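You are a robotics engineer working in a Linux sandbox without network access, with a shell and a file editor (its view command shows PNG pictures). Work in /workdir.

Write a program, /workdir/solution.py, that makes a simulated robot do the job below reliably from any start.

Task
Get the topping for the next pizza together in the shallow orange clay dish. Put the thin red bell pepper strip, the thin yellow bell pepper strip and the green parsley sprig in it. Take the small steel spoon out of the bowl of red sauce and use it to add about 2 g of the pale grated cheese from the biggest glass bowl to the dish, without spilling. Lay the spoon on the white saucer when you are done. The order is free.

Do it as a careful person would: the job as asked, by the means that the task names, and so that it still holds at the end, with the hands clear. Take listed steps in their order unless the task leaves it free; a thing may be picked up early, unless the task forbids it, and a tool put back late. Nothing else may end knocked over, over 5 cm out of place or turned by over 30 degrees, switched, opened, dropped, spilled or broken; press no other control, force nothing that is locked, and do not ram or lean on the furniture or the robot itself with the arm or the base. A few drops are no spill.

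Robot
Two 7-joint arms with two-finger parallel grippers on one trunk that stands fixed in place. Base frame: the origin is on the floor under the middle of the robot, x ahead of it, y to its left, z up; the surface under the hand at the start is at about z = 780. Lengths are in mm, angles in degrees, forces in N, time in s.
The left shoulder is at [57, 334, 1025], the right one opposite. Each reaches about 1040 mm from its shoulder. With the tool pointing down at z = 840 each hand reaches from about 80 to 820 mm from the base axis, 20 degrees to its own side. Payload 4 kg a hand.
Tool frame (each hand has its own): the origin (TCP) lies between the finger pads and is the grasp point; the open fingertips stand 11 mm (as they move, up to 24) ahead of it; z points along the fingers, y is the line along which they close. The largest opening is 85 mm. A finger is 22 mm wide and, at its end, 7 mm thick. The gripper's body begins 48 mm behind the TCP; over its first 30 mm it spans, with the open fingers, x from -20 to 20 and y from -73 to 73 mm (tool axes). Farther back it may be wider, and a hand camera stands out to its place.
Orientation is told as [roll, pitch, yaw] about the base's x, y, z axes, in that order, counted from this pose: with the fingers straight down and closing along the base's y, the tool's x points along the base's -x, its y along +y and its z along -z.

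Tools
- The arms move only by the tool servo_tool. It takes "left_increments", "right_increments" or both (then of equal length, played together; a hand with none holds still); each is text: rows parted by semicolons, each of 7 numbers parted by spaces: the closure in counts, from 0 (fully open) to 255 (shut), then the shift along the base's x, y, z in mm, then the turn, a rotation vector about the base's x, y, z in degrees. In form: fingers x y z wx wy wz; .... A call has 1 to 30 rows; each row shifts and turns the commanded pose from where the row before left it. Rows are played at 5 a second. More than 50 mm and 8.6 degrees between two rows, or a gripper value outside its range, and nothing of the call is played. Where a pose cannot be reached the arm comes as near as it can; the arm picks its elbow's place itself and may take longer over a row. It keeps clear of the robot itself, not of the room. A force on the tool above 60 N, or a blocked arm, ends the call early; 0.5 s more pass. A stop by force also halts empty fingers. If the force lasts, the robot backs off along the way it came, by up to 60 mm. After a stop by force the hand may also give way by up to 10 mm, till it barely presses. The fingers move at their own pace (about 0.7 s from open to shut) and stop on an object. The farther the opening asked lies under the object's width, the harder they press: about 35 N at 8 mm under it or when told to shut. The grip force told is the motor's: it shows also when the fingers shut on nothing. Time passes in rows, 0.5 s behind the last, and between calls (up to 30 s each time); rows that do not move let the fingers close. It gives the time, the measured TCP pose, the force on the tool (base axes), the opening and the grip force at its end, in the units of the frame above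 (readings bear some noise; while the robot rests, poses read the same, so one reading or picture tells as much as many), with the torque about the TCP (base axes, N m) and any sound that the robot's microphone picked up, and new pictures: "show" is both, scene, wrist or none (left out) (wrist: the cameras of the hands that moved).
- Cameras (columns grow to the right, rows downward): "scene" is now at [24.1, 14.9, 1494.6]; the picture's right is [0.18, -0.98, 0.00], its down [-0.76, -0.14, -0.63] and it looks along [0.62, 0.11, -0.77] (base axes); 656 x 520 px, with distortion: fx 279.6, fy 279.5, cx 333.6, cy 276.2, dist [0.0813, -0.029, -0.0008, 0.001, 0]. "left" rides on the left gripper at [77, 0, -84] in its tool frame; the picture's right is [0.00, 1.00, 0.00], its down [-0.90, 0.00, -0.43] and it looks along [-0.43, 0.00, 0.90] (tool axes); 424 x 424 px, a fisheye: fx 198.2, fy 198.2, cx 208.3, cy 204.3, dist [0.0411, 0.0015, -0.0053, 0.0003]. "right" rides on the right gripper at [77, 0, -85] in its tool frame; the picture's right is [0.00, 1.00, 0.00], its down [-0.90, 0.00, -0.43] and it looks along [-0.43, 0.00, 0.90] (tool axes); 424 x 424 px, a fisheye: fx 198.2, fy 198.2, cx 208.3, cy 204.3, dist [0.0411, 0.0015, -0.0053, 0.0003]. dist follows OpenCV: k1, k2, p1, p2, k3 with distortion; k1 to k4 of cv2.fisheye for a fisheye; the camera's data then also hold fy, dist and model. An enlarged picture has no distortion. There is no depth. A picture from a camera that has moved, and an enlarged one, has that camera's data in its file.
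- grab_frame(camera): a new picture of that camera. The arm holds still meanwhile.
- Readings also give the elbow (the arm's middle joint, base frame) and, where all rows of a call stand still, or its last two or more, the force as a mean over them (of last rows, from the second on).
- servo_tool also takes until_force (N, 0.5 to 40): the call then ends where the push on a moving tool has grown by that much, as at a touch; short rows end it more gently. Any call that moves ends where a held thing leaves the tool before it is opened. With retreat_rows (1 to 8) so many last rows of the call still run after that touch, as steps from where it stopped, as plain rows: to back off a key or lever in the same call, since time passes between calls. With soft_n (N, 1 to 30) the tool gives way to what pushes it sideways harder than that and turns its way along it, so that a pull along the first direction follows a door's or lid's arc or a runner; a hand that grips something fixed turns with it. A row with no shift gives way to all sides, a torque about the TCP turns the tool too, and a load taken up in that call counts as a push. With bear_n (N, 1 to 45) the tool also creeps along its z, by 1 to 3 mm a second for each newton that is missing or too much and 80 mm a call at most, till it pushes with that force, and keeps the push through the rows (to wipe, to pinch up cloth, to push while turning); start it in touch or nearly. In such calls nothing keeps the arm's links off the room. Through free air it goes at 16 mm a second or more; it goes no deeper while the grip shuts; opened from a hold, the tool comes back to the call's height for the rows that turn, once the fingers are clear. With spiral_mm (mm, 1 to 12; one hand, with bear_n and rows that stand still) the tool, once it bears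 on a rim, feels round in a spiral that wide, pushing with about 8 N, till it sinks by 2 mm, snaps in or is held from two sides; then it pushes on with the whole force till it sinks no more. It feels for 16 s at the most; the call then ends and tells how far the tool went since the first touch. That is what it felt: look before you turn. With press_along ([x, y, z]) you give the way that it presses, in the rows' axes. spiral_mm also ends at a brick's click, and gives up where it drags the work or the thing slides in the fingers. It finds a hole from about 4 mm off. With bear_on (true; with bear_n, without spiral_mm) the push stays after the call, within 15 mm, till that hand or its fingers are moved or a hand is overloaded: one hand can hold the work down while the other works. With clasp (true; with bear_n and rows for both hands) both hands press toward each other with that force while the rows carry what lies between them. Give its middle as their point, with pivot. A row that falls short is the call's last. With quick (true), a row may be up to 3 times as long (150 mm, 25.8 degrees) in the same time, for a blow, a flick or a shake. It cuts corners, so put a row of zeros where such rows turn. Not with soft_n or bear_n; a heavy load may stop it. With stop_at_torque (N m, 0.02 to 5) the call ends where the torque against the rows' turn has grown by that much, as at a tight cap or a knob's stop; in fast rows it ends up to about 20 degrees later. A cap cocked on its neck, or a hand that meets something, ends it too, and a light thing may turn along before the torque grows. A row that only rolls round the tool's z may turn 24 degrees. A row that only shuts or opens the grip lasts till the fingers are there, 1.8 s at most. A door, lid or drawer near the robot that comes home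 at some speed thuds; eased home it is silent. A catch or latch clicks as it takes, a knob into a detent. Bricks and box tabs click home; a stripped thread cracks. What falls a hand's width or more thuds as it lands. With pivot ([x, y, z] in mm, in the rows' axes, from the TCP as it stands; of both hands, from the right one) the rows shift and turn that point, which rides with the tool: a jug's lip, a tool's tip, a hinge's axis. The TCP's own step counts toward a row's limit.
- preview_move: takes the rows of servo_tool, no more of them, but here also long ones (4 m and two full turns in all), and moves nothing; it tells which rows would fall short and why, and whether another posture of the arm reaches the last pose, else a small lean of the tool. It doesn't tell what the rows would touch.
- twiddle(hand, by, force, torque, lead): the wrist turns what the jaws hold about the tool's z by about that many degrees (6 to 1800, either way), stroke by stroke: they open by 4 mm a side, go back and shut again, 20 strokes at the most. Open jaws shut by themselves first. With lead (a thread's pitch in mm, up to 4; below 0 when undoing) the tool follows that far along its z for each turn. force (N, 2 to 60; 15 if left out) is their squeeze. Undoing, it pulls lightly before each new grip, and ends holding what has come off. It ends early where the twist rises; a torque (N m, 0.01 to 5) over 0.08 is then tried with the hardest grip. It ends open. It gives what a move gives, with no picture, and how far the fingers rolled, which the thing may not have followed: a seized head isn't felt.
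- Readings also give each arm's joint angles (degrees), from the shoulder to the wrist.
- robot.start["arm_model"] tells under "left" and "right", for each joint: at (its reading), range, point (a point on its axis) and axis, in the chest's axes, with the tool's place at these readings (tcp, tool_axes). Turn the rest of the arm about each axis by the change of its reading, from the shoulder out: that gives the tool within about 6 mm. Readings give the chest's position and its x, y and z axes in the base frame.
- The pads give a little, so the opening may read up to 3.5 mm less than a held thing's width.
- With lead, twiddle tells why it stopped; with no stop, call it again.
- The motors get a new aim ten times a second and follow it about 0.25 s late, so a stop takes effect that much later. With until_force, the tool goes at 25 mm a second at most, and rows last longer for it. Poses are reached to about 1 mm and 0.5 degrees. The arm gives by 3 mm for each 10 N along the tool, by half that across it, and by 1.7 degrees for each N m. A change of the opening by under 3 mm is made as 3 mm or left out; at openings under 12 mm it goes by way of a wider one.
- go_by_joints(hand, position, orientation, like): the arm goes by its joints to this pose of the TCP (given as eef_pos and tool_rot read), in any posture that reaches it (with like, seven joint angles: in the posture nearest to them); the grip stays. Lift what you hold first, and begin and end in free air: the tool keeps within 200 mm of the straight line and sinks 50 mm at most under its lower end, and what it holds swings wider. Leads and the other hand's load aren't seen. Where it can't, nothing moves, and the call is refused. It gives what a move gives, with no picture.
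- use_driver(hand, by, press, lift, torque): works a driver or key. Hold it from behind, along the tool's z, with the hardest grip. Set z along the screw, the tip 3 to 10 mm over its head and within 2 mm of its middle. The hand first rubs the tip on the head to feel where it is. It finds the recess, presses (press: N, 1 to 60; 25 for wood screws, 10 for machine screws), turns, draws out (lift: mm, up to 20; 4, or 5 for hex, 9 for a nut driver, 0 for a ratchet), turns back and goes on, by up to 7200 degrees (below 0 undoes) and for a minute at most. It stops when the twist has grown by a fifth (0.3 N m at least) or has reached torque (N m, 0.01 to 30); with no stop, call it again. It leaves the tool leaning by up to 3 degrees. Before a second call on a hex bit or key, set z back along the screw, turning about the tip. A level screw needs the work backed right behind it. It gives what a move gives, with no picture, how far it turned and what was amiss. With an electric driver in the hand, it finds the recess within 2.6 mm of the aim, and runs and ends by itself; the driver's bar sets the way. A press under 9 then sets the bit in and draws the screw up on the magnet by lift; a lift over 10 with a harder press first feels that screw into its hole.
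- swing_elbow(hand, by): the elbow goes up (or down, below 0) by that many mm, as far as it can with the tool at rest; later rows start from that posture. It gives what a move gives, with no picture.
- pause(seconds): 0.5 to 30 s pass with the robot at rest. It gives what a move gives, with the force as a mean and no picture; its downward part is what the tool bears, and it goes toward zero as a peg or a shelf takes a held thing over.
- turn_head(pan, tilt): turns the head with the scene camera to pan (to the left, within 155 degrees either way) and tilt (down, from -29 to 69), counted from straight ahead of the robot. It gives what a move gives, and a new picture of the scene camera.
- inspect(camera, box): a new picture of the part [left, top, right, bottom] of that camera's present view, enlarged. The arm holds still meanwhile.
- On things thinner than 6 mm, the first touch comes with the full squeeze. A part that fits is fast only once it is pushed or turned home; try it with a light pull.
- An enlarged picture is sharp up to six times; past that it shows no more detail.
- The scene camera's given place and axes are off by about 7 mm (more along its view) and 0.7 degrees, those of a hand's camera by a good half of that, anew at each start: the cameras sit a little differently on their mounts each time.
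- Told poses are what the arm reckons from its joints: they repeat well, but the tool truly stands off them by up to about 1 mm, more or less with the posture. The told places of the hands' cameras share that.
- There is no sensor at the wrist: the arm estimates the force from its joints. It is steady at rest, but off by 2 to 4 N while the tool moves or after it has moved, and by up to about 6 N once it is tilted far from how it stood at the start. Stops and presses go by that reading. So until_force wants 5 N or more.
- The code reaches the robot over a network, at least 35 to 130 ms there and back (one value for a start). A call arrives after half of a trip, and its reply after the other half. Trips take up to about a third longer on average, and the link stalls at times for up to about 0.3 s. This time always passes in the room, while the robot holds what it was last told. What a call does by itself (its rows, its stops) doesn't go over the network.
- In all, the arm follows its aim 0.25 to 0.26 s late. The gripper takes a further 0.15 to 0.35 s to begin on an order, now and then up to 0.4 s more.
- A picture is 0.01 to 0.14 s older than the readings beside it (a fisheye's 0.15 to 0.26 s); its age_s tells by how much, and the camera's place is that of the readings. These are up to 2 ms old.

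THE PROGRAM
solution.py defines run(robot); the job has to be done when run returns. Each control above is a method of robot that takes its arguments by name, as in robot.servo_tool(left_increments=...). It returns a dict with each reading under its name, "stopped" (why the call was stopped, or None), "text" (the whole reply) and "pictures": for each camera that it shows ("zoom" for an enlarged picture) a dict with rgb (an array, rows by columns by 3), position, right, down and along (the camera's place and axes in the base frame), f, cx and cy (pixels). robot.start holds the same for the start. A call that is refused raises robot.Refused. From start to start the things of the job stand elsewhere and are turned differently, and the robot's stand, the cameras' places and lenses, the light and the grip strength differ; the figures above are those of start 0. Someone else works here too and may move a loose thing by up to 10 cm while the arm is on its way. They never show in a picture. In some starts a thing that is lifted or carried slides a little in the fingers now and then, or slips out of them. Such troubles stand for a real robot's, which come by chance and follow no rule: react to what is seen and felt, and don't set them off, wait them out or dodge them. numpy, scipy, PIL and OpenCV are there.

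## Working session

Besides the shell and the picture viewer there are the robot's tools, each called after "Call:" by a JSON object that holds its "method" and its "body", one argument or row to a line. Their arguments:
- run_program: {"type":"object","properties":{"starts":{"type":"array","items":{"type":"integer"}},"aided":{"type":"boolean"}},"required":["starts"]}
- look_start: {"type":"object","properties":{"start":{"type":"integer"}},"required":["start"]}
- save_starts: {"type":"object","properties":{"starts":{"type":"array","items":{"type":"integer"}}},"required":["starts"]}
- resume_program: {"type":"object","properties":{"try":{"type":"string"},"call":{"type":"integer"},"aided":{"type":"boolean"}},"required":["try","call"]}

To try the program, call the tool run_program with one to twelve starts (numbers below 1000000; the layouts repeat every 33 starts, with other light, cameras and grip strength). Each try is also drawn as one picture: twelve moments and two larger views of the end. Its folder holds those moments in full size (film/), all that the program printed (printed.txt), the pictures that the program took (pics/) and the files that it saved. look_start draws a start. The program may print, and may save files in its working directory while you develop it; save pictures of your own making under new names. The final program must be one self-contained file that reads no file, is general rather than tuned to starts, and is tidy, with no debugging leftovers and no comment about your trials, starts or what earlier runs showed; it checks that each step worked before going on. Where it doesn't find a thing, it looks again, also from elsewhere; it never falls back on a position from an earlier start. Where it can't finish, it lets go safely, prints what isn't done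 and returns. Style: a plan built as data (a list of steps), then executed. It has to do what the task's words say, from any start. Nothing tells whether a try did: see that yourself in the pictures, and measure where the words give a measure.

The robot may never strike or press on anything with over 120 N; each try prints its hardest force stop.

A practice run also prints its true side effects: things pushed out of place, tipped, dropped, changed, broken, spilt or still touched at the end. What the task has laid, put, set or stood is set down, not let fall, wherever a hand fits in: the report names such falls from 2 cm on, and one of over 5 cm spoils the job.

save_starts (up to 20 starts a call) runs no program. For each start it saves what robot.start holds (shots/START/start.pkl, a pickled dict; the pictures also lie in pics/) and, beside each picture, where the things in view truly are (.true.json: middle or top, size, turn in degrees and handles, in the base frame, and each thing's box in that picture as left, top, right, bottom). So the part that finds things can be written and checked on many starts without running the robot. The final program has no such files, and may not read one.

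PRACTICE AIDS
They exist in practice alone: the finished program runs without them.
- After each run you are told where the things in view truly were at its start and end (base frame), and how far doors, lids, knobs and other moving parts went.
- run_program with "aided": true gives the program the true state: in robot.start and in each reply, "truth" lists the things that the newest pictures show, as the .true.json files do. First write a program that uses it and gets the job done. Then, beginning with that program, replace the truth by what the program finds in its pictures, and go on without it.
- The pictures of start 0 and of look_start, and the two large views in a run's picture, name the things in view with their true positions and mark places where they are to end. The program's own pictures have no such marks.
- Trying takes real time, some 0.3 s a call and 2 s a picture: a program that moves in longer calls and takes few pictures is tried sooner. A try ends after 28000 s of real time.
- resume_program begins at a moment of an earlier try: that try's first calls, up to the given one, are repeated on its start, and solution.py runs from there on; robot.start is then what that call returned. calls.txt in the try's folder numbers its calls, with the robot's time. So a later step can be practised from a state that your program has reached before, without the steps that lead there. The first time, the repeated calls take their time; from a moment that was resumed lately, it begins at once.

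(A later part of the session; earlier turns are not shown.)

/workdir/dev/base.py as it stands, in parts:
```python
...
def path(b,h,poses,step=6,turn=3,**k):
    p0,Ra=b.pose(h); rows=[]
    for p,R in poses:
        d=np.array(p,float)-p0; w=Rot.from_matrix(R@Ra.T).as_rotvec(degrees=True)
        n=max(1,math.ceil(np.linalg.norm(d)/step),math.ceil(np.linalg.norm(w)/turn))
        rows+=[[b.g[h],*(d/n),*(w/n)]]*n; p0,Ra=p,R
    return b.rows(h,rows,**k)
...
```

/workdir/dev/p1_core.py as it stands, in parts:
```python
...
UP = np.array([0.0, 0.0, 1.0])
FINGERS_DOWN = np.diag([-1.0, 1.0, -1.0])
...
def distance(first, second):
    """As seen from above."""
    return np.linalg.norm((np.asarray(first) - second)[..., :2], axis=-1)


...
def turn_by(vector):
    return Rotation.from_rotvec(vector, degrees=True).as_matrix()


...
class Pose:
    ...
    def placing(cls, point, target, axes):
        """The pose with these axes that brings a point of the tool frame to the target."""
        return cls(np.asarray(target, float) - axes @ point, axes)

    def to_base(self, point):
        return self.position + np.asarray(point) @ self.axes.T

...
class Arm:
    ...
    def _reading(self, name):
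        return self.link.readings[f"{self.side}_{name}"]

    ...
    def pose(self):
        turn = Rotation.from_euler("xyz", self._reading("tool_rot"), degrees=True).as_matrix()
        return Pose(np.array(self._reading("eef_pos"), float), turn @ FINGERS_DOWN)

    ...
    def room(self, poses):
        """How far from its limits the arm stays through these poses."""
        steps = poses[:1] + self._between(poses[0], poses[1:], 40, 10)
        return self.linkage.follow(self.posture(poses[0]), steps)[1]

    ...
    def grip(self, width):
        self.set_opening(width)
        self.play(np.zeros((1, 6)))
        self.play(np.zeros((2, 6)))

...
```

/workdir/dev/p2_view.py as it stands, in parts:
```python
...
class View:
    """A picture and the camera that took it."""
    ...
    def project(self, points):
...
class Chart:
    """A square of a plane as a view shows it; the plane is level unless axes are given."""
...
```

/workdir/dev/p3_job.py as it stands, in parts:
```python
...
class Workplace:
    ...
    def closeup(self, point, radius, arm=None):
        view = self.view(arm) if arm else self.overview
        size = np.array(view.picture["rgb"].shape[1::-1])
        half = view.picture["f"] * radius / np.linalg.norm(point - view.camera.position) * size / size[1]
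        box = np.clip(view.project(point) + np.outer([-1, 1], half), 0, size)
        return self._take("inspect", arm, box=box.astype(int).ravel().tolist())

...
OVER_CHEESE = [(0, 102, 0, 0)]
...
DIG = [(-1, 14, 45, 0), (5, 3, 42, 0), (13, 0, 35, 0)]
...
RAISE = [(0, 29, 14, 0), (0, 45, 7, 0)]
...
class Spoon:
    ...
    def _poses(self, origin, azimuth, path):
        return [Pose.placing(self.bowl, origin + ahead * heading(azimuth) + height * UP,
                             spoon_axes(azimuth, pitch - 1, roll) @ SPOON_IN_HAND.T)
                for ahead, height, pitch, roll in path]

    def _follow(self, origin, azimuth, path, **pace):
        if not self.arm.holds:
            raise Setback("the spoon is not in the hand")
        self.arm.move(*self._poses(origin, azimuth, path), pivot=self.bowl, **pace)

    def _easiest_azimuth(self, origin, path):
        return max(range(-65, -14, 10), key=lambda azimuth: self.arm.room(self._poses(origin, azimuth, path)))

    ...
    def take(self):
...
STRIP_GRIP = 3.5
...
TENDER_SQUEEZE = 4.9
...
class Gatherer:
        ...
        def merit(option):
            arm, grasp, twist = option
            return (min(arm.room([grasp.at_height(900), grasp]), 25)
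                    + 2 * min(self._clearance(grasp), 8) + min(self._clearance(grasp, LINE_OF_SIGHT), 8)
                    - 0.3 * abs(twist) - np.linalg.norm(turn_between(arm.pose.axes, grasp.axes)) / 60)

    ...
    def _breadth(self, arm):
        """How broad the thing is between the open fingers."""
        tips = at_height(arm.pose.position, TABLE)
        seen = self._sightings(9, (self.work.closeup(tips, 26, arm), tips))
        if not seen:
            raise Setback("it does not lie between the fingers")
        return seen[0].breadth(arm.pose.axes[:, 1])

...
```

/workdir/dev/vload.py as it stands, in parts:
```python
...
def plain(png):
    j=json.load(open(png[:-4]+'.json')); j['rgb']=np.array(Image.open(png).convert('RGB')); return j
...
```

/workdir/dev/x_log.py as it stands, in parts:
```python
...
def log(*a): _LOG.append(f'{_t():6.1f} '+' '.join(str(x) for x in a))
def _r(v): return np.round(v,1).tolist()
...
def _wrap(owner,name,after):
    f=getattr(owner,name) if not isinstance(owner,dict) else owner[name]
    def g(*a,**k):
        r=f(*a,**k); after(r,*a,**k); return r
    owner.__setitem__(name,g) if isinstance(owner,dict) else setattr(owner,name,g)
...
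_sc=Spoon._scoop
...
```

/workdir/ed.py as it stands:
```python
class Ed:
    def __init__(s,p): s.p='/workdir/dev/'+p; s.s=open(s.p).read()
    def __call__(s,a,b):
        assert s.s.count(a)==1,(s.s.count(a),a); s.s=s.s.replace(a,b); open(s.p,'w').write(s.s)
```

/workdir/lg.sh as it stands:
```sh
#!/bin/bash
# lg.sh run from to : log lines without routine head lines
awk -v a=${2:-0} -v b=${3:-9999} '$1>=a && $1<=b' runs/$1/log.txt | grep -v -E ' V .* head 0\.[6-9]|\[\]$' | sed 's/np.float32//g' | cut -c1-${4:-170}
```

Call:
{"method": "resume_program", "body": {
  "try": "052_start102",
  "call": 255,
  "aided": true
}}

```text
start 102: the program ran to its end; ended at 492 s after 149 calls; force stops 0; side effects: parsley broken; picture: runs/054_start102/film.png
truly, at the start (base frame, mm): bell pepper strip middle [384.0, -79.0, 782.0], turned -46.0 degrees; clay dish middle [540.0, -140.0, 793.0], turned -90.0 degrees; bell pepper strip middle [390.0, -300.0, 782.0], turned -91.0 degrees; parsley sprig middle [409.0, -398.0, 784.0], turned 177.0 degrees; small spoon middle [468.0, -324.0, 806.0], turned 126.0 degrees; grated cheese bowl middle [462.0, 107.0, 807.0], turned -136.0 degrees; saucer top [502.0, 292.0, 784.0], turned -155.0 degrees; pizza sauce bowl middle [480.0, -340.0, 799.0], turned 90.0 degrees; sweetcorn bowl middle [655.0, -306.0, 799.0], turned -90.0 degrees; chilli flake bowl middle [723.0, 18.0, 795.0], turned -90.0 degrees; diced tomato bowl middle [671.0, -228.0, 799.0], turned -90.0 degrees; saucer middle [502.0, 292.0, 788.0], turned -155.0 degrees; oregano bowl middle [785.0, -23.0, 795.0], turned -90.0 degrees; bread slice middle [726.0, -476.0, 813.0]; pizza seasoning bowl middle [780.0, -85.0, 795.0], turned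 -90.0 degrees; bread slice middle [744.0, -458.0, 800.0]
truly, at the end (base frame, mm): bell pepper strip middle [518.0, -154.0, 787.0], turned 164.0 degrees; clay dish middle [540.0, -140.0, 793.0], turned -90.0 degrees; bell pepper strip middle [543.0, -119.0, 787.0], turned 164.0 degrees; parsley sprig middle [573.0, -275.0, 784.0], turned -104.0 degrees; small spoon middle [490.0, 302.0, 791.0], turned 140.0 degrees; grated cheese bowl middle [462.0, 107.0, 807.0], turned -136.0 degrees; saucer top [502.0, 292.0, 784.0], turned -155.0 degrees; sweetcorn bowl middle [655.0, -306.0, 799.0], turned -90.0 degrees; diced tomato bowl middle [671.0, -228.0, 799.0], turned -90.0 degrees; pizza sauce bowl middle [480.0, -340.0, 799.0], turned 90.0 degrees; olive bowl middle [778.0, -255.0, 803.0], turned -90.0 degrees; serving board middle [764.0, -444.0, 788.0], turned -61.0 degrees; bread slice middle [744.0, -458.0, 800.0]; bread slice middle [726.0, -476.0, 813.0]; pizza seasoning bowl middle [780.0, -85.0, 795.0], turned -90.0 degrees; chilli flake bowl middle [723.0, 18.0, 795.0], turned -90.0 degrees
0.3, 21.5] rel 104 tilt 29 [775.0, 791.0]
  13 z 804.8 w 12.7 F 0.0 [-0.2, -0.7, 21.8] rel 100 tilt 28 [775.0, 791.0]
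  7.8 z 804.9 w 11.2 F 16.4 [-0.2, -0.8, 21.9] rel 99 tilt 32 [775.0, 792.0]
  up z 825.4 w 11.2 F 16.8 [-0.2, -0.6, 21.4] rel 99 tilt 33 [795.0, 812.0]
  open z 805.7 w 32.0 F 0.0 [-0.5, 2.9, 21.7] rel 98 tilt 7 [778.0, 789.0]
trial 2
  start z 804.6 w 32.0 F 0.1 [0.1, -0.3, 20.6] rel 138 tilt 7 [778.0, 789.0]
  13 z 804.8 w 16.9 F 16.1 [0.2, -1.5, 20.8] rel 137 tilt 7 [778.0, 789.0]
  up z 824.4 w 16.9 F 16.1 [0.0, -1.3, 21.4] rel 137 tilt 7 [798.0, 809.0]
  open z 806.9 w 32.5 F 0.0 [0.4, -0.4, 22.9] rel 137 tilt 7 [778.0, 789.0]
trial 3
  start z 805.3 w 32.5 F 0.0 [0.0, 0.2, 21.3] rel 17 tilt 7 [778.0, 789.0]
  13 z 805.5 w 13.5 F 0.2 [5.0, 1.0, 21.5] rel 123 tilt 156 [776.0, 792.0]
  8.6 z 805.3 w 9.1 F 0.1 [11.9, 0.8, 18.3] rel 98 tilt 74 [774.0, 800.0]
  4.2 z 806.5 w 7.3 F 27.7 [12.9, -0.0, 20.6] rel 84 tilt 62 [774.0, 799.0]
  up z 824.7 w 7.3 F 28.2 [12.7, 0.2, 19.8] rel 84 tilt 62 [792.0, 817.0]
  open z 807.7 w 32.0 F 0.0 [12.6, 2.5, 24.6] rel 74 tilt 28 [775.0, 791.0]
trial 4
  start z 804.5 w 32.0 F 0.1 [0.2, 0.1, 21.5] rel 113 tilt 28 [775.0, 791.0]
  13 z 804.5 w 12.7 F 0.1 [1.2, -0.3, 21.5] rel 100 tilt 28 [775.0, 791.0]
  7.8 z 805.0 w 10.9 F 14.7 [1.9, -1.0, 21.0] rel 99 tilt 38 [775.0, 793.0]
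  up z 825.6 w 10.9 F 14.6 [2.2, -0.6, 21.6] rel 99 tilt 38 [795.0, 813.0]
  open z 806.0 w 31.7 F 0.1 [1.7, 2.2, 22.0] rel 98 tilt 7 [778.0, 789.0]
trial 5
  start z 804.5 w 32.0 F 0.1 [0.3, 0.1, 20.5] rel 158 tilt 7 [778.0, 789.0]
  13 z 804.5 w 16.4 F 13.5 [-0.1, -1.3, 20.5] rel 160 tilt 7 [778.0, 789.0]
  up z 825.0 w 16.4 F 13.6 [0.2, -0.9, 21.0] rel 160 tilt 7 [799.0, 809.0]
  open z 806.0 w 32.0 F 0.0 [-1.0, -0.5, 22.0] rel 161 tilt 7 [778.0, 789.0]
trial 6
  start z 805.6 w 32.0 F 0.1 [0.7, -0.4, 21.6] rel 121 tilt 7 [778.0, 789.0]
  13 z 805.5 w 14.8 F 7.3 [3.0, 0.2, 21.5] rel 92 tilt 5 [779.0, 789.0]
  up z 825.7 w 14.8 F 7.4 [2.8, 0.6, 21.7] rel 92 tilt 5 [799.0, 809.0]
  open z 807.4 w 31.7 F 0.0 [3.6, -0.1, 23.4] rel 96 tilt 7 [778.0, 789.0]
trial 7
  start z 804.6 w 32.0 F 0.0 [-0.2, -0.3, 20.6] rel 56 tilt 7 [778.0, 789.0]
  13 z 804.6 w 14.3 F 3.2 [-0.2, -0.4, 20.6] rel 55 tilt 7 [778.0, 789.0]
  9.4 z 804.6 w 13.5 F 17.2 [-0.2, -0.4, 20.6] rel 55 tilt 7 [778.0, 789.0]
  up z 824.6 w 13.5 F 16.8 [-0.1, 0.1, 20.6] rel 55 tilt 7 [798.0, 809.0]
  open z 806.7 w 32.5 F 0.1 [1.2, -0.2, 22.7] rel 54 tilt 7 [778.0, 789.0]
```

```bash
cd /workdir && head -8 runs/054_start102/printed.txt
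python - <<'E'
from ed import Ed
e=Ed('p3_job.py')
e('''POUR_THROW = 15.0
''','''POUR_THROW = 15.0
# With the spoon level the wrist is low, and has to stay in front of the stove.
WRIST_LIMIT = 610.0
''')
e('''        return max(range(-65, -14, 10), key=lambda azimuth: self.arm.room(self._poses(origin, azimuth, path)))
''','''        def merit(azimuth):
            poses = self._poses(origin, azimuth, path)
            farthest = max(pose.to_base(WRIST)[0] for pose in poses)
            return self.arm.room(poses) - max(0, farthest - WRIST_LIMIT) / 2

        return max(range(-65, -14, 5), key=merit)
''')
e('''        self.shown_at = self.clean_view = None
''','''        self.azimuth = self.shown_at = self.clean_view = None
''')
e('''    def _scoop(self, azimuth, wanted):
        """Takes up about so many shreds; tells how many it got."""
        work, cheese = self.work, self.work.cheese
        if self.clean_view is None or distance(cheese.place, self.shown_at) > 20:
            self.shown_at = self.arm.pose.to_base(self.bowl)
            self.clean_view = work.closeup(self.shown_at, 90)
''','''    def _show_empty(self):
        """Holds the empty spoon over the cheese; the first picture of it there serves to gauge its loads."""
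        cheese = self.work.cheese
        if self.clean_view is None or distance(cheese.place, self.shown_at) > 20:
            self.azimuth = self._easiest_azimuth(cheese.bottom, OVER_CHEESE + DIG + RAISE)
            self.clean_view = None
        self._follow(cheese.bottom, self.azimuth, OVER_CHEESE)
        if self.clean_view is None:
            self.shown_at = self.arm.pose.to_base(self.bowl)
            self.clean_view = self.work.closeup(self.shown_at, 90)

    def _scoop(self, wanted):
        """Takes up about so many shreds; tells how many it got."""
        work, cheese, azimuth = self.work, self.work.cheese, self.azimuth
''')
e('''        work, cheese = self.work, self.work.cheese
        self.take()
''','''        work = self.work
        self.take()
''')
e('''            azimuth = self._easiest_azimuth(cheese.bottom, OVER_CHEESE + DIG + RAISE)
            self._follow(cheese.bottom, azimuth, OVER_CHEESE)
            missing''','''            self._show_empty()
            missing''')
e('self._scoop(azimuth, min(missing, 8))','self._scoop(min(missing, 8))')
e('''        taken = [(vessel.place, max(vessel.radius - 8, 58)) for vessel in self.work.vessels]
''','''        taken = [(vessel.place, vessel.radius - 8) for vessel in self.work.vessels]
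        if self.morsel.red:
            taken.append((self.work.sauce.place, self.work.sauce.radius + 15))
''')
e('self.morsel.clay_coloured_side and','self.morsel.red and')
e('''        arm.grip(self._breadth(arm) - TENDER_SQUEEZE if self.morsel.tender else STRIP_GRIP)
        if not arm.holds:
''','''        arm.grip(self._breadth(arm) - TENDER_SQUEEZE if self.morsel.tender else STRIP_GRIP)
        if self.morsel.tender and arm.squeeze < 6:
            arm.grip(max(arm.width - TENDER_SQUEEZE, self.morsel.height - 0.5))
        if not arm.holds:
''')
e=Ed('p2_find.py')
e('    clay_coloured_side: bool = False\n','    red: bool = False\n')
e('''opening=24,
                   clay_coloured_side=True),''','''opening=24, red=True),''')
e=Ed('p1_core.py')
e('''    @property
    def holds(self):
        return self._reading("grip_force") > 1 and self.width > 0.8
''','''    @property
    def squeeze(self):
        return self._reading("grip_force")

    @property
    def holds(self):
        return self.squeeze > 1 and self.width > 0.8
''')
e('''ELBOW_OUT = np''','''WRIST = np.array([0.0, 0.0, -310.0])
ELBOW_OUT = np''')
e('''Pose(pose.position - 310 * (pose.axes[:, 2] + UP), turn_by(UP * yaw) @ FINGERS_DOWN)''','''Pose.placing(WRIST, pose.to_base(WRIST), turn_by(UP * yaw) @ FINGERS_DOWN)''')
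e=Ed('x_log.py')
e('''def _scoop(s,az,wanted):
    log('SCOOP az',az,''','''def _scoop(s,wanted):
    log('SCOOP az',s.azimuth,''')
e('_sc(s,az,wanted)','_sc(s,wanted)')
e("_wrap(Gatherer,'_way'","_wrap(Spoon,'_easiest_azimuth',lambda r,s,o,p:log('AZ',r,_r(o[:2]),'wrist x',round(max(q.to_base(WRIST)[0] for q in s._poses(o,r,p)))))\n_wrap(Gatherer,'_way'")
E
./build.sh x_log.py; ./lg.sh 052_start84 0 9999 150 | grep -v -E "SLIDE| V " | head -70
```

```text
trial 0
  start z 805.2 w 31.7 F 0.1 [-1.8, 0.6, 21.2] rel 60 tilt 180 [780.0, 788.0]
  13 z 805.4 w 12.5 F 0.0 [-11.6, -1.0, 21.4] rel 37 tilt 41 [774.0, 795.0]
  7.6 z 806.2 w 8.8 F 4.3 [-12.8, -0.2, 20.2] rel 44 tilt 57 [774.0, 799.0]
  4 z 805.8 w 7.3 F 17.2 [-13.0, -0.8, 18.8] rel 71 tilt 74 [774.0, 800.0]
  up z 825.7 w 6.8 F 18.1 [-13.6, -1.2, 18.7] rel 72 tilt 74 [794.0, 820.0]
  open z 806.5 w 32.0 F 0.0 [-15.4, 2.4, 23.5] rel 58 tilt 29 [775.0, 791.0]
trial 1
1221 ../solution.py
   0.0 == find the vessels
   7.2 JOINTS left [-58.  19. -42.  88.  13.  78. 135.] [-60.  19. -43.  89.  13.  78. 135.]
  12.1 JOINTS right [-59.  19. -43.  88.  13.  78. 135.] [-60.  19. -43.  88.  13.  78. 135.]
  38.3 == calibrate the right hand's camera
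  44.4 CAM [-1.8, 0.2, -4.5]
  55.6 JOINTS right [-58.  19. -42.  88.  13.  78. 136.] [-60.  19. -43.  88.  13.  78. 135.]
  72.7 JOINTS left [-59.  19. -42.  89.  13.  78. 135.] [-60.  19. -43.  89.  13.  78. 135.]
  84.9 == calibrate the left hand's camera
  90.9 CAM [-1.6, -2.8, 3.3]
 126.9 JOINTS right [-59.  19. -42.  88.  13.  78. 135.] [-60.  19. -43.  88.  13.  78. 135.]
 126.9 == take the spoon out of the sauce
 126.9 H head 0.84 -54 err None at [490.9, -242.8, 830.0]
 132.6 H hand 0.86 -56 err None at [493.7, -238.6, 830.0]
 134.5 H hand 0.89 -56 err None at [493.7, -239.1, 830.0]
 139.9 grip left 0.0 -> 2.9 23.0 z 838.5
 142.8 == add about 2 g of cheese to the dish
 146.6 COUNT 0
 146.6 SCOOP az -65 wanted 8 depth 3.9
 162.8 LOAD 5
 176.8 COUNT 4
 176.8 SCOOP az -65 wanted 8 depth 5.0
 192.9 LOAD 7
 206.3 COUNT 10
 206.3 SCOOP az -65 wanted 6 depth 3.7
 222.1 LOAD 8
 237.8 COUNT 17
 237.8 == lay the spoon on the saucer
 247.5 grip left 14.0 -> 14.1 0.1 z 822.7
 258.1 JOINTS left [-59.  19. -43.  88.  13.  78. 135.] [-60.  19. -43.  89.  13.  78. 135.]
 258.1 SPOON SHOWS True
 258.1 == put the red pepper strip in the dish
 285.8 SPOT [5.3, 9.2] abs [594.3, -81.8] 165 4.5
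 285.8 M red pepper strip head [(0.19, [611.3, 354.3], 145, None)]
 285.8 M red pepper strip head [(0.95, [483.1, -193.4], 68, None), (0.56, [501.7, 48.1], 157, None)]
 285.8 M red pepper strip head [(0.95, [483.2, -193.4], 68, None)]
 285.8 G left az -112 room 43 clear 30
 293.5 M red pepper strip hand [(1.0, [484.6, -190.2], 66, None)]
 293.5 G left az -114 room 43 clear 31
 294.9 M red pepper strip hand [(0.98, [483.3, -192.0], 66, None), (0.28, [527.1, -114.7], 121, None)]
 301.1 stopped: stopped in row 11 (left hand): the force on the tool changed by as much as was asked; the commanded pose now lies on the row's line, a
 306.8 grip left 3.5 -> 6.1 6.9 z 805.1
 306.8 WAY [[485, -193, 823], [530, -150, 823], [594, -82, 823]]
 317.2 grip left 15.5 -> 16.0 0.2 z 815.3
 325.2 M red pepper strip head [(0.95, [596.1, -82.9], 165, None)]
 325.2 == put the yellow pepper strip in the dish
 343.3 JOINTS left [-59.  19. -42.  88.  13.  78. 135.] [-60.  19. -43.  89.  13.  78. 135.]
 358.6 JOINTS right [-59.  19. -43.  89.  13.  78. 135.] [-60.  19. -43.  88.  13.  78. 135.]
 358.6 SPOT [5.6, 20.5] abs [594.6, -70.5] 165 3.9
 358.6 M yellow pepper strip head [(0.99, [370.1, 224.1], -169, None)]
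 358.6 G right az -169 room 46 clear 94
 367.0 M yellow pepper strip hand [(0.99, [374.1, 222.7], -169, None)]
 367.0 G right az -169 room 46 clear 90
 368.5 M yellow pepper strip hand [(0.96, [372.9, 222.7], -168, None)]
 374.2 stopped: stopped in row 11 (right hand): the force on the tool changed by as much as was asked; the commanded pose now lies on the row's line, 
 379.5 grip right 3.5 -> 5.5 26.0 z 804.9
 379.5 WAY [[373, 224, 823], [443, 20, 823], [595, -71, 823]]
 393.6 grip right 15.5 -> 16.0 0.1 z 816.0
 404.2 JOINTS right [-59.  19. -43.  89.  13.  78. 135.] [-60.  19. -43.  88.  13.  78. 135.]
 404.2 M yellow pepper strip head [(0.94, [595.6, -73.2], 165, None)]
 404.2 == put the parsley sprig in the dish
 430.7 SPOT [30.7, 2.6] abs [619.7, -88.4] 0 -1.9
 430.7 M parsley sprig head [(0.99, [618.5, -260.1], 124, None)]
 430.7 G right az 34 room 53 clear 33
 437.5 M parsley sprig hand [(0.83, [618.8, -255.3], 69, None)]
 437.5 G right az -21 room 53 clear 14
 440.5 M parsley sprig hand [(0.81, [618.4, -256.1], 56, None)]
 446.2 stopped: stopped in row 11 (right hand): the force on the tool changed by as much as was asked; the commanded pose now lies on the row's line, 
 447.1 M parsley sprig hand [(0.94, [617.3, -255.9], -139, None)]
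 447.1 BREADTH 17.8 None F [0.5, -2.2, 1.1]
 449.7 grip right 12.9 -> 17.7 15.6 z 804.5
```

```bash
cd /workdir && grep " V " runs/052_start84/log.txt | head -8; echo; for r in runs/04[38]_* runs/052_*; do echo -n "$r "; grep " V .* head " $r/log.txt | head -4 | awk '{for(i=1;i<=NF;i++) if($i=="head") printf "%s ", $(i+1)}'; echo; done; ls runs/052_start84/pics | head -12
```

```text
  13.2 V clay dish head 0.79 err None at [610.0, -97.0]
  13.2 V saucer head 0.94 err None at [610.0, 352.0]
  13.2 V cheese bowl head 0.35 err None at [542.0, 79.0]
  13.2 V sauce bowl head 0.69 err None at [557.0, -303.0]
  15.7 V cheese bowl hand 0.02 err None at [352.3, 259.9]
  18.0 V cheese bowl hand 0.0 err None at [380.4, 192.5]
  20.5 V cheese bowl hand 0.94 err None at [521.2, 82.6]
  42.1 V clay dish hand 0.44 err None at [595.0, -90.0]

runs/043_start33 0.98 0.98 0.76 0.73 
runs/043_start34 0.98 0.99 0.79 0.75 
runs/043_start35 0.97 0.98 0.69 0.68 
runs/043_start36 0.98 0.99 0.88 0.73 
runs/043_start37 0.98 0.99 0.75 0.68 
runs/043_start38 0.98 0.99 0.74 0.71 
runs/043_start39 0.96 0.97 0.71 0.72 
runs/043_start40 0.82 0.91 0.61 0.72 
runs/043_start41 0.98 0.99 0.73 0.77 
runs/043_start43 0.9 0.95 0.87 0.74 
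runs/043_start44 0.85 0.88 0.83 0.7 
runs/043_start45 0.97 0.99 0.85 0.72 
runs/048_start33 0.98 0.98 0.76 0.72 
runs/048_start42 0.97 0.99 0.68 0.73 
runs/048_start43 0.9 0.96 0.85 0.73 
runs/048_start46 0.96 0.94 0.82 0.74 
runs/048_start47 0.99 0.99 0.74 0.66 
runs/048_start48 0.96 0.98 0.88 0.72 
runs/048_start49 0.88 0.96 0.77 0.61 
runs/048_start50 0.98 0.98 0.71 0.72 
runs/048_start51 0.96 0.98 0.79 0.76 
runs/048_start52 0.97 0.96 0.71 0.7 
runs/052_start100 0.98 0.98 0.82 0.8 
runs/052_start101 0.9 0.86 0.75 0.73 
runs/052_start102 0.96 0.99 0.89 0.72 
runs/052_start67 0.97 0.99 0.75 0.61 
runs/052_start79 0.95 0.99 0.76 0.71 
runs/052_start80 0.98 0.97 0.74 0.74 
runs/052_start81 0.93 0.96 0.86 0.64 
runs/052_start82 0.98 0.99 0.69 0.7 
runs/052_start83 0.97 0.98 0.68 0.68 
runs/052_start84 0.79 0.94 0.35 0.69 
runs/052_start85 0.96 0.98 0.73 0.79 
runs/052_start99 0.91 0.9 0.77 0.73 
000_left.json
000_left.png
000_right.json
000_right.png
000_scene.json
000_scene.png
006_scene.json
006_scene.png
007_scene.json
007_scene.png
009_left.json
009_left.png
```

View /workdir/runs/052_start84/pics/007_scene.png

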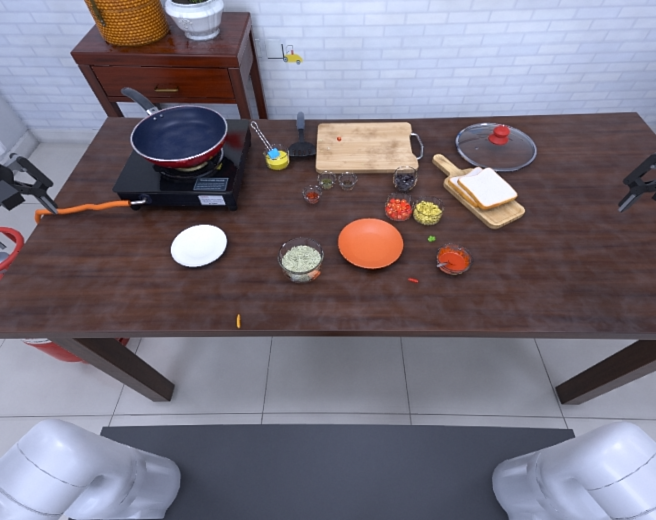

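```bash
cd /workdir && grep " V " runs/052_start84/log.txt | awk '{print $3,$4,$5,$6,$7}' | sed 's/ err.*//' | sort | uniq -c | sort -k2 | head -50; python - <<'E'
exec(open('/workdir/dev/vload.py').read())
def stats(v,p,z,r):
    c=Chart(v,np.array([p[0],p[1],z]),r,1.0); m=np.linalg.norm(c.offsets,axis=-1)<r
    return [np.round(np.percentile(a[m],[10,50,90])).astype(int).tolist() for a in (c.light,c.red,c.yellow,c.chroma,c.hue)]
import os
for r in sorted(glob.glob('runs/052_*')+glob.glob('runs/043_start40')+glob.glob('runs/043_start44')):
    L=[l for l in open(r+'/log.txt') if ' V ' in l and 'head' in l][:4]
    f=[p for p in sorted(glob.glob(r+'/pics/*_scene.png')) if not p.endswith('000_scene.png')][1]
    v=View(plain(f)); P=[eval(l.split(' at ')[1]) for l in L]
    print(r[5:],'cheese',stats(v,P[2],814,38),'china',[s[1] for s in stats(v,P[1],796,55)],'clay',[s[1] for s in stats(v,P[0],805,65)])
E
```

```text
      6 cheese bowl hand 0.0
      1 cheese bowl hand 0.01
      5 cheese bowl hand 0.02
      1 cheese bowl hand 0.9
      1 cheese bowl hand 0.91
      1 cheese bowl hand 0.92
      3 cheese bowl hand 0.94
      1 cheese bowl hand 0.95
      2 cheese bowl hand 0.96
      3 cheese bowl head 0.35
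      2 cheese bowl head 0.4
      1 cheese bowl head 0.41
      1 clay dish hand 0.25
      1 clay dish hand 0.33
      1 clay dish hand 0.44
      1 clay dish hand 0.47
      1 clay dish hand 0.54
      1 clay dish hand 0.57
      1 clay dish hand 0.79
      1 clay dish hand 0.81
      1 clay dish head 0.52
      1 clay dish head 0.63
      1 clay dish head 0.74
      1 clay dish head 0.76
      1 clay dish head 0.77
      7 clay dish head 0.78
      7 clay dish head 0.79
      4 clay dish head 0.8
      4 sauce bowl head 0.69
      2 sauce bowl head 0.72
      1 sauce bowl head 0.73
      1 saucer hand 0.91
      4 saucer head 0.87
      3 saucer head 0.94
043_start40 cheese [[74, 81, 85], [-8, -7, -6], [21, 23, 24], [22, 24, 25], [105, 107, 109]] china [100, -1, 2, 2, 110] clay [66, 44, 53, 69, 50]
043_start44 cheese [[72, 78, 84], [-9, -8, -8], [14, 15, 16], [16, 17, 19], [116, 118, 120]] china [100, -1, -1, 2, -132] clay [65, 41, 48, 63, 49]
052_start100 cheese [[69, 73, 78], [-8, -7, -6], [19, 21, 23], [20, 22, 24], [107, 109, 109]] china [95, -3, 4, 4, 124] clay [62, 42, 50, 65, 50]
052_start101 cheese [[77, 83, 87], [-10, -9, -8], [12, 13, 15], [15, 16, 18], [122, 125, 126]] china [99, -3, -1, 4, -161] clay [67, 37, 46, 59, 50]
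052_start102 cheese [[70, 75, 80], [-7, -7, -6], [13, 14, 15], [14, 15, 17], [115, 116, 118]] china [94, -1, -2, 2, -104] clay [63, 40, 46, 61, 49]
052_start67 cheese [[76, 84, 90], [-10, -9, -8], [17, 18, 20], [19, 21, 22], [115, 117, 119]] china [99, -3, -2, 4, -154] clay [69, 34, 45, 57, 53]
052_start79 cheese [[77, 82, 86], [-6, -5, -5], [25, 26, 27], [26, 27, 28], [101, 102, 103]] china [98, 0, 6, 7, 94] clay [67, 44, 53, 69, 50]
052_start80 cheese [[70, 77, 81], [-8, -7, -6], [17, 19, 20], [18, 20, 22], [108, 110, 112]] china [95, -2, 1, 2, 144] clay [66, 42, 50, 66, 50]
052_start81 cheese [[71, 79, 84], [-7, -7, -6], [18, 20, 21], [20, 21, 22], [108, 109, 111]] china [95, 0, 0, 1, 135] clay [67, 37, 47, 60, 51]
052_start82 cheese [[80, 87, 91], [-11, -10, -9], [14, 16, 17], [17, 19, 20], [120, 122, 124]] china [100, 0, 0, 0, 0] clay [70, 38, 49, 62, 51]
052_start83 cheese [[73, 81, 86], [-12, -11, -10], [12, 14, 15], [15, 18, 19], [126, 128, 130]] china [99, -3, -1, 4, -161] clay [65, 35, 45, 58, 51]
052_start84 cheese [[71, 79, 84], [-6, -6, -5], [6, 7, 8], [8, 9, 10], [124, 129, 131]] china [99, -2, -1, 3, -150] clay [65, 41, 44, 60, 47]
052_start85 cheese [[64, 68, 71], [-6, -5, -5], [17, 18, 19], [17, 19, 20], [105, 107, 108]] china [86, 0, 2, 2, 97] clay [56, 40, 45, 60, 48]
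052_start99 cheese [[78, 84, 89], [-9, -9, -8], [16, 17, 18], [18, 20, 20], [116, 117, 118]] china [100, 0, 0, 0, 0] clay [68, 39, 49, 62, 51]
```

```bash
cd /workdir && cat > /tmp/cast.py <<'E'
exec(open('/workdir/dev/vload.py').read())
import os
def lin(c): 
    c=c/255.; return np.where(c<.04045,c/12.92,((c+.055)/1.055)**2.4)
def patch(v,p,z,r):
    g=np.mgrid[-r:r+1:2,-r:r+1:2].reshape(2,-1).T; g=g[np.hypot(*g.T)<=r]
    px=v.project(np.c_[g+p[:2],np.full(len(g),z)]).round().astype(int); H,W=v.picture['rgb'].shape[:2]
    px=px[(px[:,0]>=0)&(px[:,0]<W)&(px[:,1]>=0)&(px[:,1]<H)]
    return v.picture['rgb'][px[:,1],px[:,0]].astype(float)
rows=[];seen=set()
for r in sorted(glob.glob('runs/04[2389]_*')+glob.glob('runs/05[012]_*')):
    s=int(r.split('start')[1])
    if s in seen or not os.path.exists(r+'/log.txt'): continue
    L=[l for l in open(r+'/log.txt') if ' V ' in l and 'head' in l][:4]
    if len(L)<4: continue
    seen.add(s)
    f=[p for p in sorted(glob.glob(r+'/pics/*_scene.png')) if not p.endswith('000_scene.png')][1]
    v=View(plain(f)); P=[np.array(eval(l.split(' at ')[1])) for l in L]
    m=lambda a: np.median(a,0)
    rows.append(dict(s=s,clay=m(patch(v,P[0],790,50)),cheese=m(patch(v,P[2],814,35)),china=m(patch(v,P[1],790,50)),sauce=m(patch(v,P[3],800,20)),
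        table=m(patch(v,np.array([600,0]),780,220)),all=m(v.picture['rgb'].reshape(-1,3).astype(float)),floor=m(patch(v,np.array([450,0]),0,200))))
print(len(rows))
for k in ('clay','cheese','china','sauce','table','floor','all'):
    a=np.array([r[k] for r in rows]); l=np.log(lin(a)); 
    print(k,np.round(a.mean(0)),'min',a.min(0),'max',a.max(0),'sd logG',l[:,1].std().round(3),'R/G',(l[:,0]-l[:,1]).std().round(3),'B/G',(l[:,2]-l[:,1]).std().round(3),'range B/G',np.round(np.percentile(l[:,2]-l[:,1]-np.median(l[:,2]-l[:,1]),[0,100]),2))
for ref in ('table','floor','all','cheese'):
  for k in ('clay','cheese','sauce'):
    l=np.log(lin(np.array([r[k] for r in rows])))-np.log(lin(np.array([r[ref] for r in rows])))
    print(k,'/',ref,'G',l[:,1].std().round(3),'R/G',(l[:,0]-l[:,1]).std().round(3),'B/G',(l[:,2]-l[:,1]).std().round(3))
print([r for r in rows if r['s']==84])
E
python /tmp/cast.py
```

```text
52
clay [240. 127.  72.] min [200. 101.  54.] max [255. 149.  89.] sd logG 0.187 R/G 0.111 B/G 0.097 range B/G [-0.22  0.21]
cheese [198. 201. 163.] min [158. 165. 132.] max [236. 229. 188.] sd logG 0.168 R/G 0.065 B/G 0.085 range B/G [-0.19  0.28]
china [241. 243. 242.] min [195. 202. 201.] max [255. 255. 255.] sd logG 0.122 R/G 0.044 B/G 0.046 range B/G [-0.13  0.17]
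sauce [206.  71.  34.] min [166.  58.  26.] max [241.  82.  42.] sd logG 0.167 R/G 0.064 B/G 0.113 range B/G [-0.31  0.25]
table [90. 65. 56.] min [69. 51. 44.] max [110.  76.  68.] sd logG 0.172 R/G 0.069 B/G 0.091 range B/G [-0.2   0.29]
floor [124. 124. 119.] min [93. 96. 92.] max [150. 149. 146.] sd logG 0.185 R/G 0.068 B/G 0.087 range B/G [-0.17  0.28]
all [127. 119. 114.] min [96. 80. 78.] max [157. 148. 153.] sd logG 0.377 R/G 0.151 B/G 0.129 range B/G [-0.53  0.4 ]
clay / table G 0.04 R/G 0.107 B/G 0.066
cheese / table G 0.041 R/G 0.014 B/G 0.019
sauce / table G 0.033 R/G 0.026 B/G 0.055
clay / floor G 0.079 R/G 0.105 B/G 0.065
cheese / floor G 0.079 R/G 0.016 B/G 0.013
sauce / floor G 0.065 R/G 0.024 B/G 0.057
clay / all G 0.387 R/G 0.195 B/G 0.113
cheese / all G 0.37 R/G 0.142 B/G 0.081
sauce / all G 0.382 R/G 0.147 B/G 0.091
clay / cheese G 0.059 R/G 0.104 B/G 0.062
cheese / cheese G 0.0 R/G 0.0 B/G 0.0
sauce / cheese G 0.05 R/G 0.023 B/G 0.058
[{'s': 84, 'clay': array([241., 125.,  79.]), 'cheese': array([193., 200., 184.]), 'china': array([247., 254., 255.]), 'sauce': array([199.,  71.,  39.]), 'table': array([88., 66., 66.]), 'all': array([98., 84., 98.]), 'floor': array([119., 121., 132.])}]
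```

```bash
cd /workdir && cat > /tmp/cast2.py <<'E'
exec(open('/tmp/cast.py').read().split("rows=[]")[0])
rows=[];seen=set()
for r in sorted(glob.glob('runs/04[2389]_*')+glob.glob('runs/05[012]_*')):
    s=int(r.split('start')[1])
    if s in seen or not os.path.exists(r+'/log.txt'): continue
    L=[l for l in open(r+'/log.txt') if ' V ' in l and 'head' in l][:4]
    if len(L)<4: continue
    seen.add(s); P=[np.array(eval(l.split(' at ')[1])) for l in L]; row=dict(s=s)
    m=lambda a: np.median(a,0)
    for cam,k in (('scene',2),('left',1),('right',1)):
        fs=sorted(glob.glob(r+f'/pics/*_{cam}.png'))
        if cam!='scene': fs=[fs[0]]+[f for f in fs[1:] if distance(np.array(json.load(open(f[:-4]+'.json'))['position']),P[0])<130]
        v=View(plain(fs[k]))
        row[cam]=dict(clay=m(patch(v,P[0],790,45)),cheese=m(patch(v,P[2],814,20)),table=m(patch(v,np.r_[P[0]],780,260)))
    rows.append(row)
pickle.dump(rows,open('/tmp/rows.pkl','wb'))
def lg(cam,k): return np.log(lin(np.array([r[cam][k] for r in rows])))
def rep(n,l): 
    d=np.c_[l[:,1],l[:,0]-l[:,1],l[:,2]-l[:,1]]; d=d[np.isfinite(d).all(1)]; e=d-np.median(d,0)
    print(f'{n:28}',len(d),'med',np.median(d,0).round(2),'sd',e.std(0).round(3),'min',e.min(0).round(2),'max',e.max(0).round(2))
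for cam in ('scene','left','right'):
    for k in ('clay','cheese','table'): rep(cam+' '+k,lg(cam,k))
    rep(cam+' cheese/table',lg(cam,'cheese')-lg(cam,'table')); rep(cam+' clay/table',lg(cam,'clay')-lg(cam,'table'))
    if cam!='scene': rep(cam+' cheese/head cheese',lg(cam,'cheese')-lg('scene','cheese')); rep(cam+' table/head table',lg(cam,'table')-lg('scene','table'))
print([r for r in rows if r['s']==84])
E
python /tmp/cast2.py 2>/dev/null
```

```text
(no output)
```

```bash
cd /workdir && python /tmp/cast2.py 2>&1 | tail -5
```

```text
  File "/tmp/cast2.py", line 12, in <module>
    if cam!='scene': fs=[fs[0]]+[f for f in fs[1:] if distance(np.array(json.load(open(f[:-4]+'.json'))['position']),P[0])<130]
                                                      ~~~~~~~~^^^^^^^^^^^^^^^^^^^^^^^^^^^^^^^^^^^^^^^^^^^^^^^^^^^^^^^^^^^^
  File "<string>", line 35, in distance
ValueError: operands could not be broadcast together with shapes (3,) (2,) 
```

```bash
cd /workdir && sed -i "s/\['position'\]),P\[0\])/['position'])[:2],P[0])/" /tmp/cast2.py && python /tmp/cast2.py 2>&1 | grep -v Warn | tail -24
```

```text
  return _methods._mean(a, axis=axis, dtype=dtype,
  ret = um.true_divide(
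scene clay                   52 med [-1.56  1.41 -1.18] sd [0.187 0.112 0.093] min [-0.46 -0.24 -0.2 ] max [0.36 0.19 0.22]
scene cheese                 52 med [-0.57 -0.04 -0.47] sd [0.169 0.064 0.086] min [-0.43 -0.14 -0.19] max [0.3  0.16 0.27]
scene table                  52 med [-2.91  0.64 -0.32] sd [0.17  0.072 0.086] min [-0.43 -0.14 -0.17] max [0.34 0.19 0.29]
scene cheese/table           52 med [ 2.34 -0.69 -0.15] sd [0.053 0.016 0.017] min [-0.11 -0.03 -0.05] max [0.13 0.05 0.03]
scene clay/table             52 med [ 1.36  0.77 -0.88] sd [0.039 0.111 0.064] min [-0.09 -0.32 -0.11] max [0.07 0.14 0.16]
left clay                    52 med [-1.51  1.29 -0.86] sd [0.277 0.199 0.097] min [-0.53 -0.96 -0.24] max [0.74 0.26 0.17]
left cheese                  51 med [-1.16 -0.02 -0.37] sd [1.822 0.126 0.248] min [-4.27 -0.2  -0.29] max [1.04 0.44 0.52]
left table                   52 med [-2.5   0.54 -0.25] sd [0.232 0.09  0.083] min [-0.54 -0.22 -0.21] max [0.56 0.26 0.14]
left cheese/table            51 med [ 1.75 -0.58 -0.15] sd [1.794 0.101 0.224] min [-4.53 -0.13 -0.09] max [0.46 0.29 0.51]
left clay/table              52 med [ 1.05  0.79 -0.6 ] sd [0.112 0.177 0.042] min [-0.51 -0.91 -0.12] max [0.16 0.13 0.1 ]
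left cheese/head cheese      51 med [-0.49  0.    0.13] sd [1.813 0.116 0.229] min [-4.27 -0.21 -0.22] max [1.05 0.4  0.55]
left table/head table        52 med [ 0.36 -0.13  0.05] sd [0.247 0.075 0.06 ] min [-0.45 -0.12 -0.19] max [0.59 0.21 0.12]
right clay                   52 med [-1.35  1.28 -0.88] sd [0.25  0.145 0.105] min [-0.69 -0.35 -0.25] max [0.43 0.37 0.2 ]
right cheese                 51 med [-0.41 -0.05 -0.43] sd [0.224 0.075 0.097] min [-0.63 -0.16 -0.2 ] max [0.35 0.2  0.15]
right table                  52 med [-2.3   0.52 -0.26] sd [0.208 0.085 0.089] min [-0.49 -0.17 -0.24] max [0.41 0.23 0.17]
right cheese/table           51 med [ 1.89 -0.56 -0.17] sd [0.109 0.023 0.036] min [-0.34 -0.07 -0.08] max [0.24 0.03 0.1 ]
right clay/table             52 med [ 0.92  0.76 -0.63] sd [0.106 0.138 0.063] min [-0.18 -0.45 -0.13] max [0.35 0.21 0.17]
right cheese/head cheese     51 med [ 0.12 -0.    0.03] sd [0.239 0.071 0.072] min [-0.68 -0.18 -0.23] max [0.62 0.21 0.17]
right table/head table       52 med [ 0.57 -0.12  0.04] sd [0.212 0.076 0.068] min [-0.42 -0.19 -0.29] max [0.51 0.21 0.13]
[{'s': 84, 'scene': {'clay': array([242., 125.,  79.]), 'cheese': array([191., 199., 182.]), 'table': array([88., 66., 65.])}, 'left': {'clay': array([214., 120.,  85.]), 'cheese': array([32., 30., 31.]), 'table': array([94., 76., 71.])}, 'right': {'clay': array([241., 126.,  87.]), 'cheese': array([194., 199., 174.]), 'table': array([104.,  80.,  76.])}}]
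```

```bash
cd /workdir && cat > /tmp/cast3.py <<'E'
exec(open('/tmp/cast.py').read().split("rows=[]")[0])
V=[];seen=set()
for r in sorted(glob.glob('runs/04[2389]_*')+glob.glob('runs/05[012]_*')):
    s=int(r.split('start')[1])
    if s in seen or not os.path.exists(r+'/log.txt'): continue
    L=[l for l in open(r+'/log.txt') if ' V ' in l and 'head' in l][:4]
    if len(L)<4: continue
    seen.add(s); P=[np.array(eval(l.split(' at ')[1])) for l in L]; row=dict(s=s,P=P,run=r)
    for cam,k in (('scene',1),('left',1),('right',1)):
        fs=sorted(glob.glob(r+f'/pics/*_{cam}.png'))
        if cam!='scene': fs=[fs[0]]+[f for f in fs[1:] if distance(np.array(json.load(open(f[:-4]+'.json'))['position'])[:2],P[0])<130]
        row[cam]=plain(fs[k])
    V.append(row)
pickle.dump(V,open('/tmp/V.pkl','wb'))
def rep(n,d): 
    d=np.array(d); d=np.c_[d[:,1],d[:,0]-d[:,1],d[:,2]-d[:,1]]; d=d[np.isfinite(d).all(1)]; e=d-np.median(d,0)
    print(f'{n:24}',len(d),'med',np.median(d,0).round(3),'sd',e.std(0).round(3),'min',e.min(0).round(2),'max',e.max(0).round(2))
def pix(v): 
    return patch(v,np.array([600,0]),780,300)+.5
def e_med(p): return np.median(p,0)
def e_dark(lo,hi):
    def f(p):
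        p=p[(p[:,0]>1.1*p[:,1])]; a,b=np.percentile(p[:,2]+p[:,1],[lo,hi]); q=p[:,2]+p[:,1]; return p[(q>=a)&(q<=b)].mean(0)
    return f
def e_pct(k):
    return lambda p: np.percentile(p[(p[:,0]>1.1*p[:,1])],k,axis=0)
for n,f in (('median',e_med),('dark10-40',e_dark(10,40)),('pct25',e_pct(25)),('pct15',e_pct(15))):
    for cam in ('scene','right'):
        rep(f'{n} {cam}',[np.log(np.median(patch(View(r[cam]),r['P'][2],814,20),0))-np.log(f(pix(View(r[cam])))) for r in V])
    print([np.median([f(pix(View(r[cam]))) for r in V],0).round(1).tolist() for cam in ('scene','left','right')])
E
python /tmp/cast3.py 2>/dev/null
```

```text
median scene             52 med [ 1.112 -0.334 -0.058] sd [0.026 0.008 0.014] min [-0.07 -0.02 -0.03] max [0.06 0.01 0.03]
median right             51 med [ 0.858 -0.254 -0.081] sd [0.049 0.014 0.019] min [-0.15 -0.04 -0.05] max [0.13 0.02 0.06]
[[88.5, 64.5, 55.5], [96.5, 75.0, 66.0], [114.5, 90.0, 80.5]]
dark10-40 scene          52 med [ 1.222 -0.381 -0.034] sd [0.029 0.013 0.013] min [-0.08 -0.04 -0.04] max [0.05 0.02 0.03]
dark10-40 right          51 med [ 1.07  -0.355 -0.044] sd [0.071 0.019 0.017] min [-0.18 -0.06 -0.05] max [0.25 0.05 0.05]
[[84.2, 58.7, 48.9], [87.3, 61.2, 51.2], [100.0, 72.4, 62.6]]
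pct25 scene              52 med [ 1.217 -0.355 -0.033] sd [0.028 0.009 0.015] min [-0.07 -0.02 -0.04] max [0.06 0.02 0.03]
pct25 right              51 med [ 1.055 -0.317 -0.037] sd [0.059 0.015 0.02 ] min [-0.16 -0.05 -0.07] max [0.18 0.03 0.05]
[[81.5, 58.5, 48.5], [86.5, 63.0, 52.0], [99.0, 73.5, 63.5]]
pct15 scene              52 med [ 1.275 -0.366 -0.022] sd [0.031 0.011 0.017] min [-0.08 -0.03 -0.05] max [0.06 0.02 0.04]
pct15 right              51 med [ 1.174 -0.34  -0.013] sd [0.132 0.024 0.027] min [-0.22 -0.04 -0.08] max [0.65 0.13 0.08]
[[77.5, 55.5, 45.5], [71.0, 50.0, 41.5], [89.5, 65.5, 54.5]]
```

```bash
cd /workdir && cat > /tmp/cast4.py <<'E'
exec(open('/tmp/cast.py').read().split("rows=[]")[0])
V=pickle.load(open('/tmp/V.pkl','rb'))
def rep(n,d): 
    d=np.array(d); d=np.c_[d[:,1],d[:,0]-d[:,1],d[:,2]-d[:,1]]; d=d[np.isfinite(d).all(1)]; e=d-np.median(d,0)
    print(f'{n:24}',len(d),'med',np.median(d,0).round(3),'sd',e.std(0).round(3),'min',e.min(0).round(2),'max',e.max(0).round(2))
def pix(v): 
    return patch(v,np.array([600,0]),780,300)+.5
def pix2(v):
    g=np.mgrid[400:801:5,-500:501:5,780:781].reshape(3,-1).T; px=v.project(g).round().astype(int); H,W=v.picture['rgb'].shape[:2]
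    px=px[(px[:,0]>=0)&(px[:,0]<W)&(px[:,1]>=0)&(px[:,1]<H)]; return v.picture['rgb'][px[:,1],px[:,0]].astype(float)+.5
def e_pct(k):
    return lambda p: np.percentile(p[(p[:,0]>1.1*p[:,1])],k,axis=0)
for n,f in (('pct50',e_pct(50)),('pct35',e_pct(35)),('pct25',e_pct(25))):
  for pn,px in (('disc',pix),('rect',pix2)):
    T={cam:np.array([f(px(View(plain(r['run']+f'/pics/000_{cam}.png')))) for r in V]) for cam in ('scene','left','right')}
    for cam in ('scene','right'):
        rep(f'{n} {pn} {cam}',[np.log(np.median(patch(View(r[cam]),r['P'][2],814,20),0))-np.log(t) for r,t in zip(V,T[cam])])
    print([(np.median(T[c]/T[c][:,1:2],0)).round(3).tolist() for c in T])
for cam in ('scene','right'): rep('raw '+cam,[np.log(np.median(patch(View(r[cam]),r['P'][2],814,20),0)) for r in V])
E
python /tmp/cast4.py 2>/dev/null
```

```text
pct50 disc scene         52 med [ 1.157 -0.334 -0.058] sd [0.035 0.009 0.01 ] min [-0.09 -0.02 -0.03] max [0.07 0.02 0.02]
pct50 disc right         51 med [ 1.074 -0.31  -0.04 ] sd [0.082 0.015 0.019] min [-0.24 -0.03 -0.03] max [0.17 0.03 0.05]
[[1.372, 1.0, 0.851], [1.331, 1.0, 0.869], [1.336, 1.0, 0.858]]
pct50 rect scene         52 med [ 1.182 -0.345 -0.052] sd [0.036 0.009 0.013] min [-0.1  -0.02 -0.03] max [0.07 0.03 0.03]
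pct50 rect right         51 med [ 1.101 -0.315 -0.041] sd [0.082 0.014 0.018] min [-0.22 -0.05 -0.02] max [0.17 0.02 0.05]
[[1.391, 1.0, 0.845], [1.326, 1.0, 0.862], [1.345, 1.0, 0.858]]
pct35 disc scene         52 med [ 1.215 -0.349 -0.049] sd [0.036 0.01  0.013] min [-0.08 -0.02 -0.03] max [0.07 0.02 0.03]
pct35 disc right         51 med [ 1.157 -0.334 -0.026] sd [0.084 0.016 0.02 ] min [-0.22 -0.07 -0.04] max [0.18 0.03 0.06]
[[1.398, 1.0, 0.849], [1.35, 1.0, 0.858], [1.368, 1.0, 0.849]]
pct35 rect scene         52 med [ 1.235 -0.357 -0.036] sd [0.037 0.011 0.015] min [-0.09 -0.02 -0.03] max [0.07 0.03 0.04]
pct35 rect right         51 med [ 1.179 -0.334 -0.025] sd [0.084 0.016 0.021] min [-0.23 -0.05 -0.04] max [0.17 0.03 0.05]
[[1.404, 1.0, 0.836], [1.354, 1.0, 0.852], [1.374, 1.0, 0.841]]
pct25 disc scene         52 med [ 1.258 -0.352 -0.04 ] sd [0.038 0.011 0.014] min [-0.1  -0.03 -0.03] max [0.09 0.02 0.04]
pct25 disc right         51 med [ 1.226 -0.354 -0.009] sd [0.088 0.02  0.022] min [-0.23 -0.06 -0.05] max [0.2  0.03 0.07]
[[1.4, 1.0, 0.833], [1.367, 1.0, 0.849], [1.39, 1.0, 0.834]]
pct25 rect scene         52 med [ 1.281 -0.361 -0.023] sd [0.04  0.01  0.018] min [-0.09 -0.02 -0.04] max [0.08 0.02 0.04]
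pct25 rect right         51 med [ 1.238 -0.351 -0.   ] sd [0.087 0.017 0.022] min [-0.23 -0.06 -0.05] max [0.18 0.03 0.05]
[[1.412, 1.0, 0.829], [1.373, 1.0, 0.84], [1.397, 1.0, 0.836]]
raw scene                52 med [ 5.276 -0.018 -0.215] sd [0.074 0.029 0.039] min [-0.18 -0.06 -0.08] max [0.14 0.07 0.13]
raw right                51 med [ 5.359 -0.021 -0.193] sd [0.1   0.034 0.044] min [-0.28 -0.07 -0.09] max [0.15 0.09 0.07]
```

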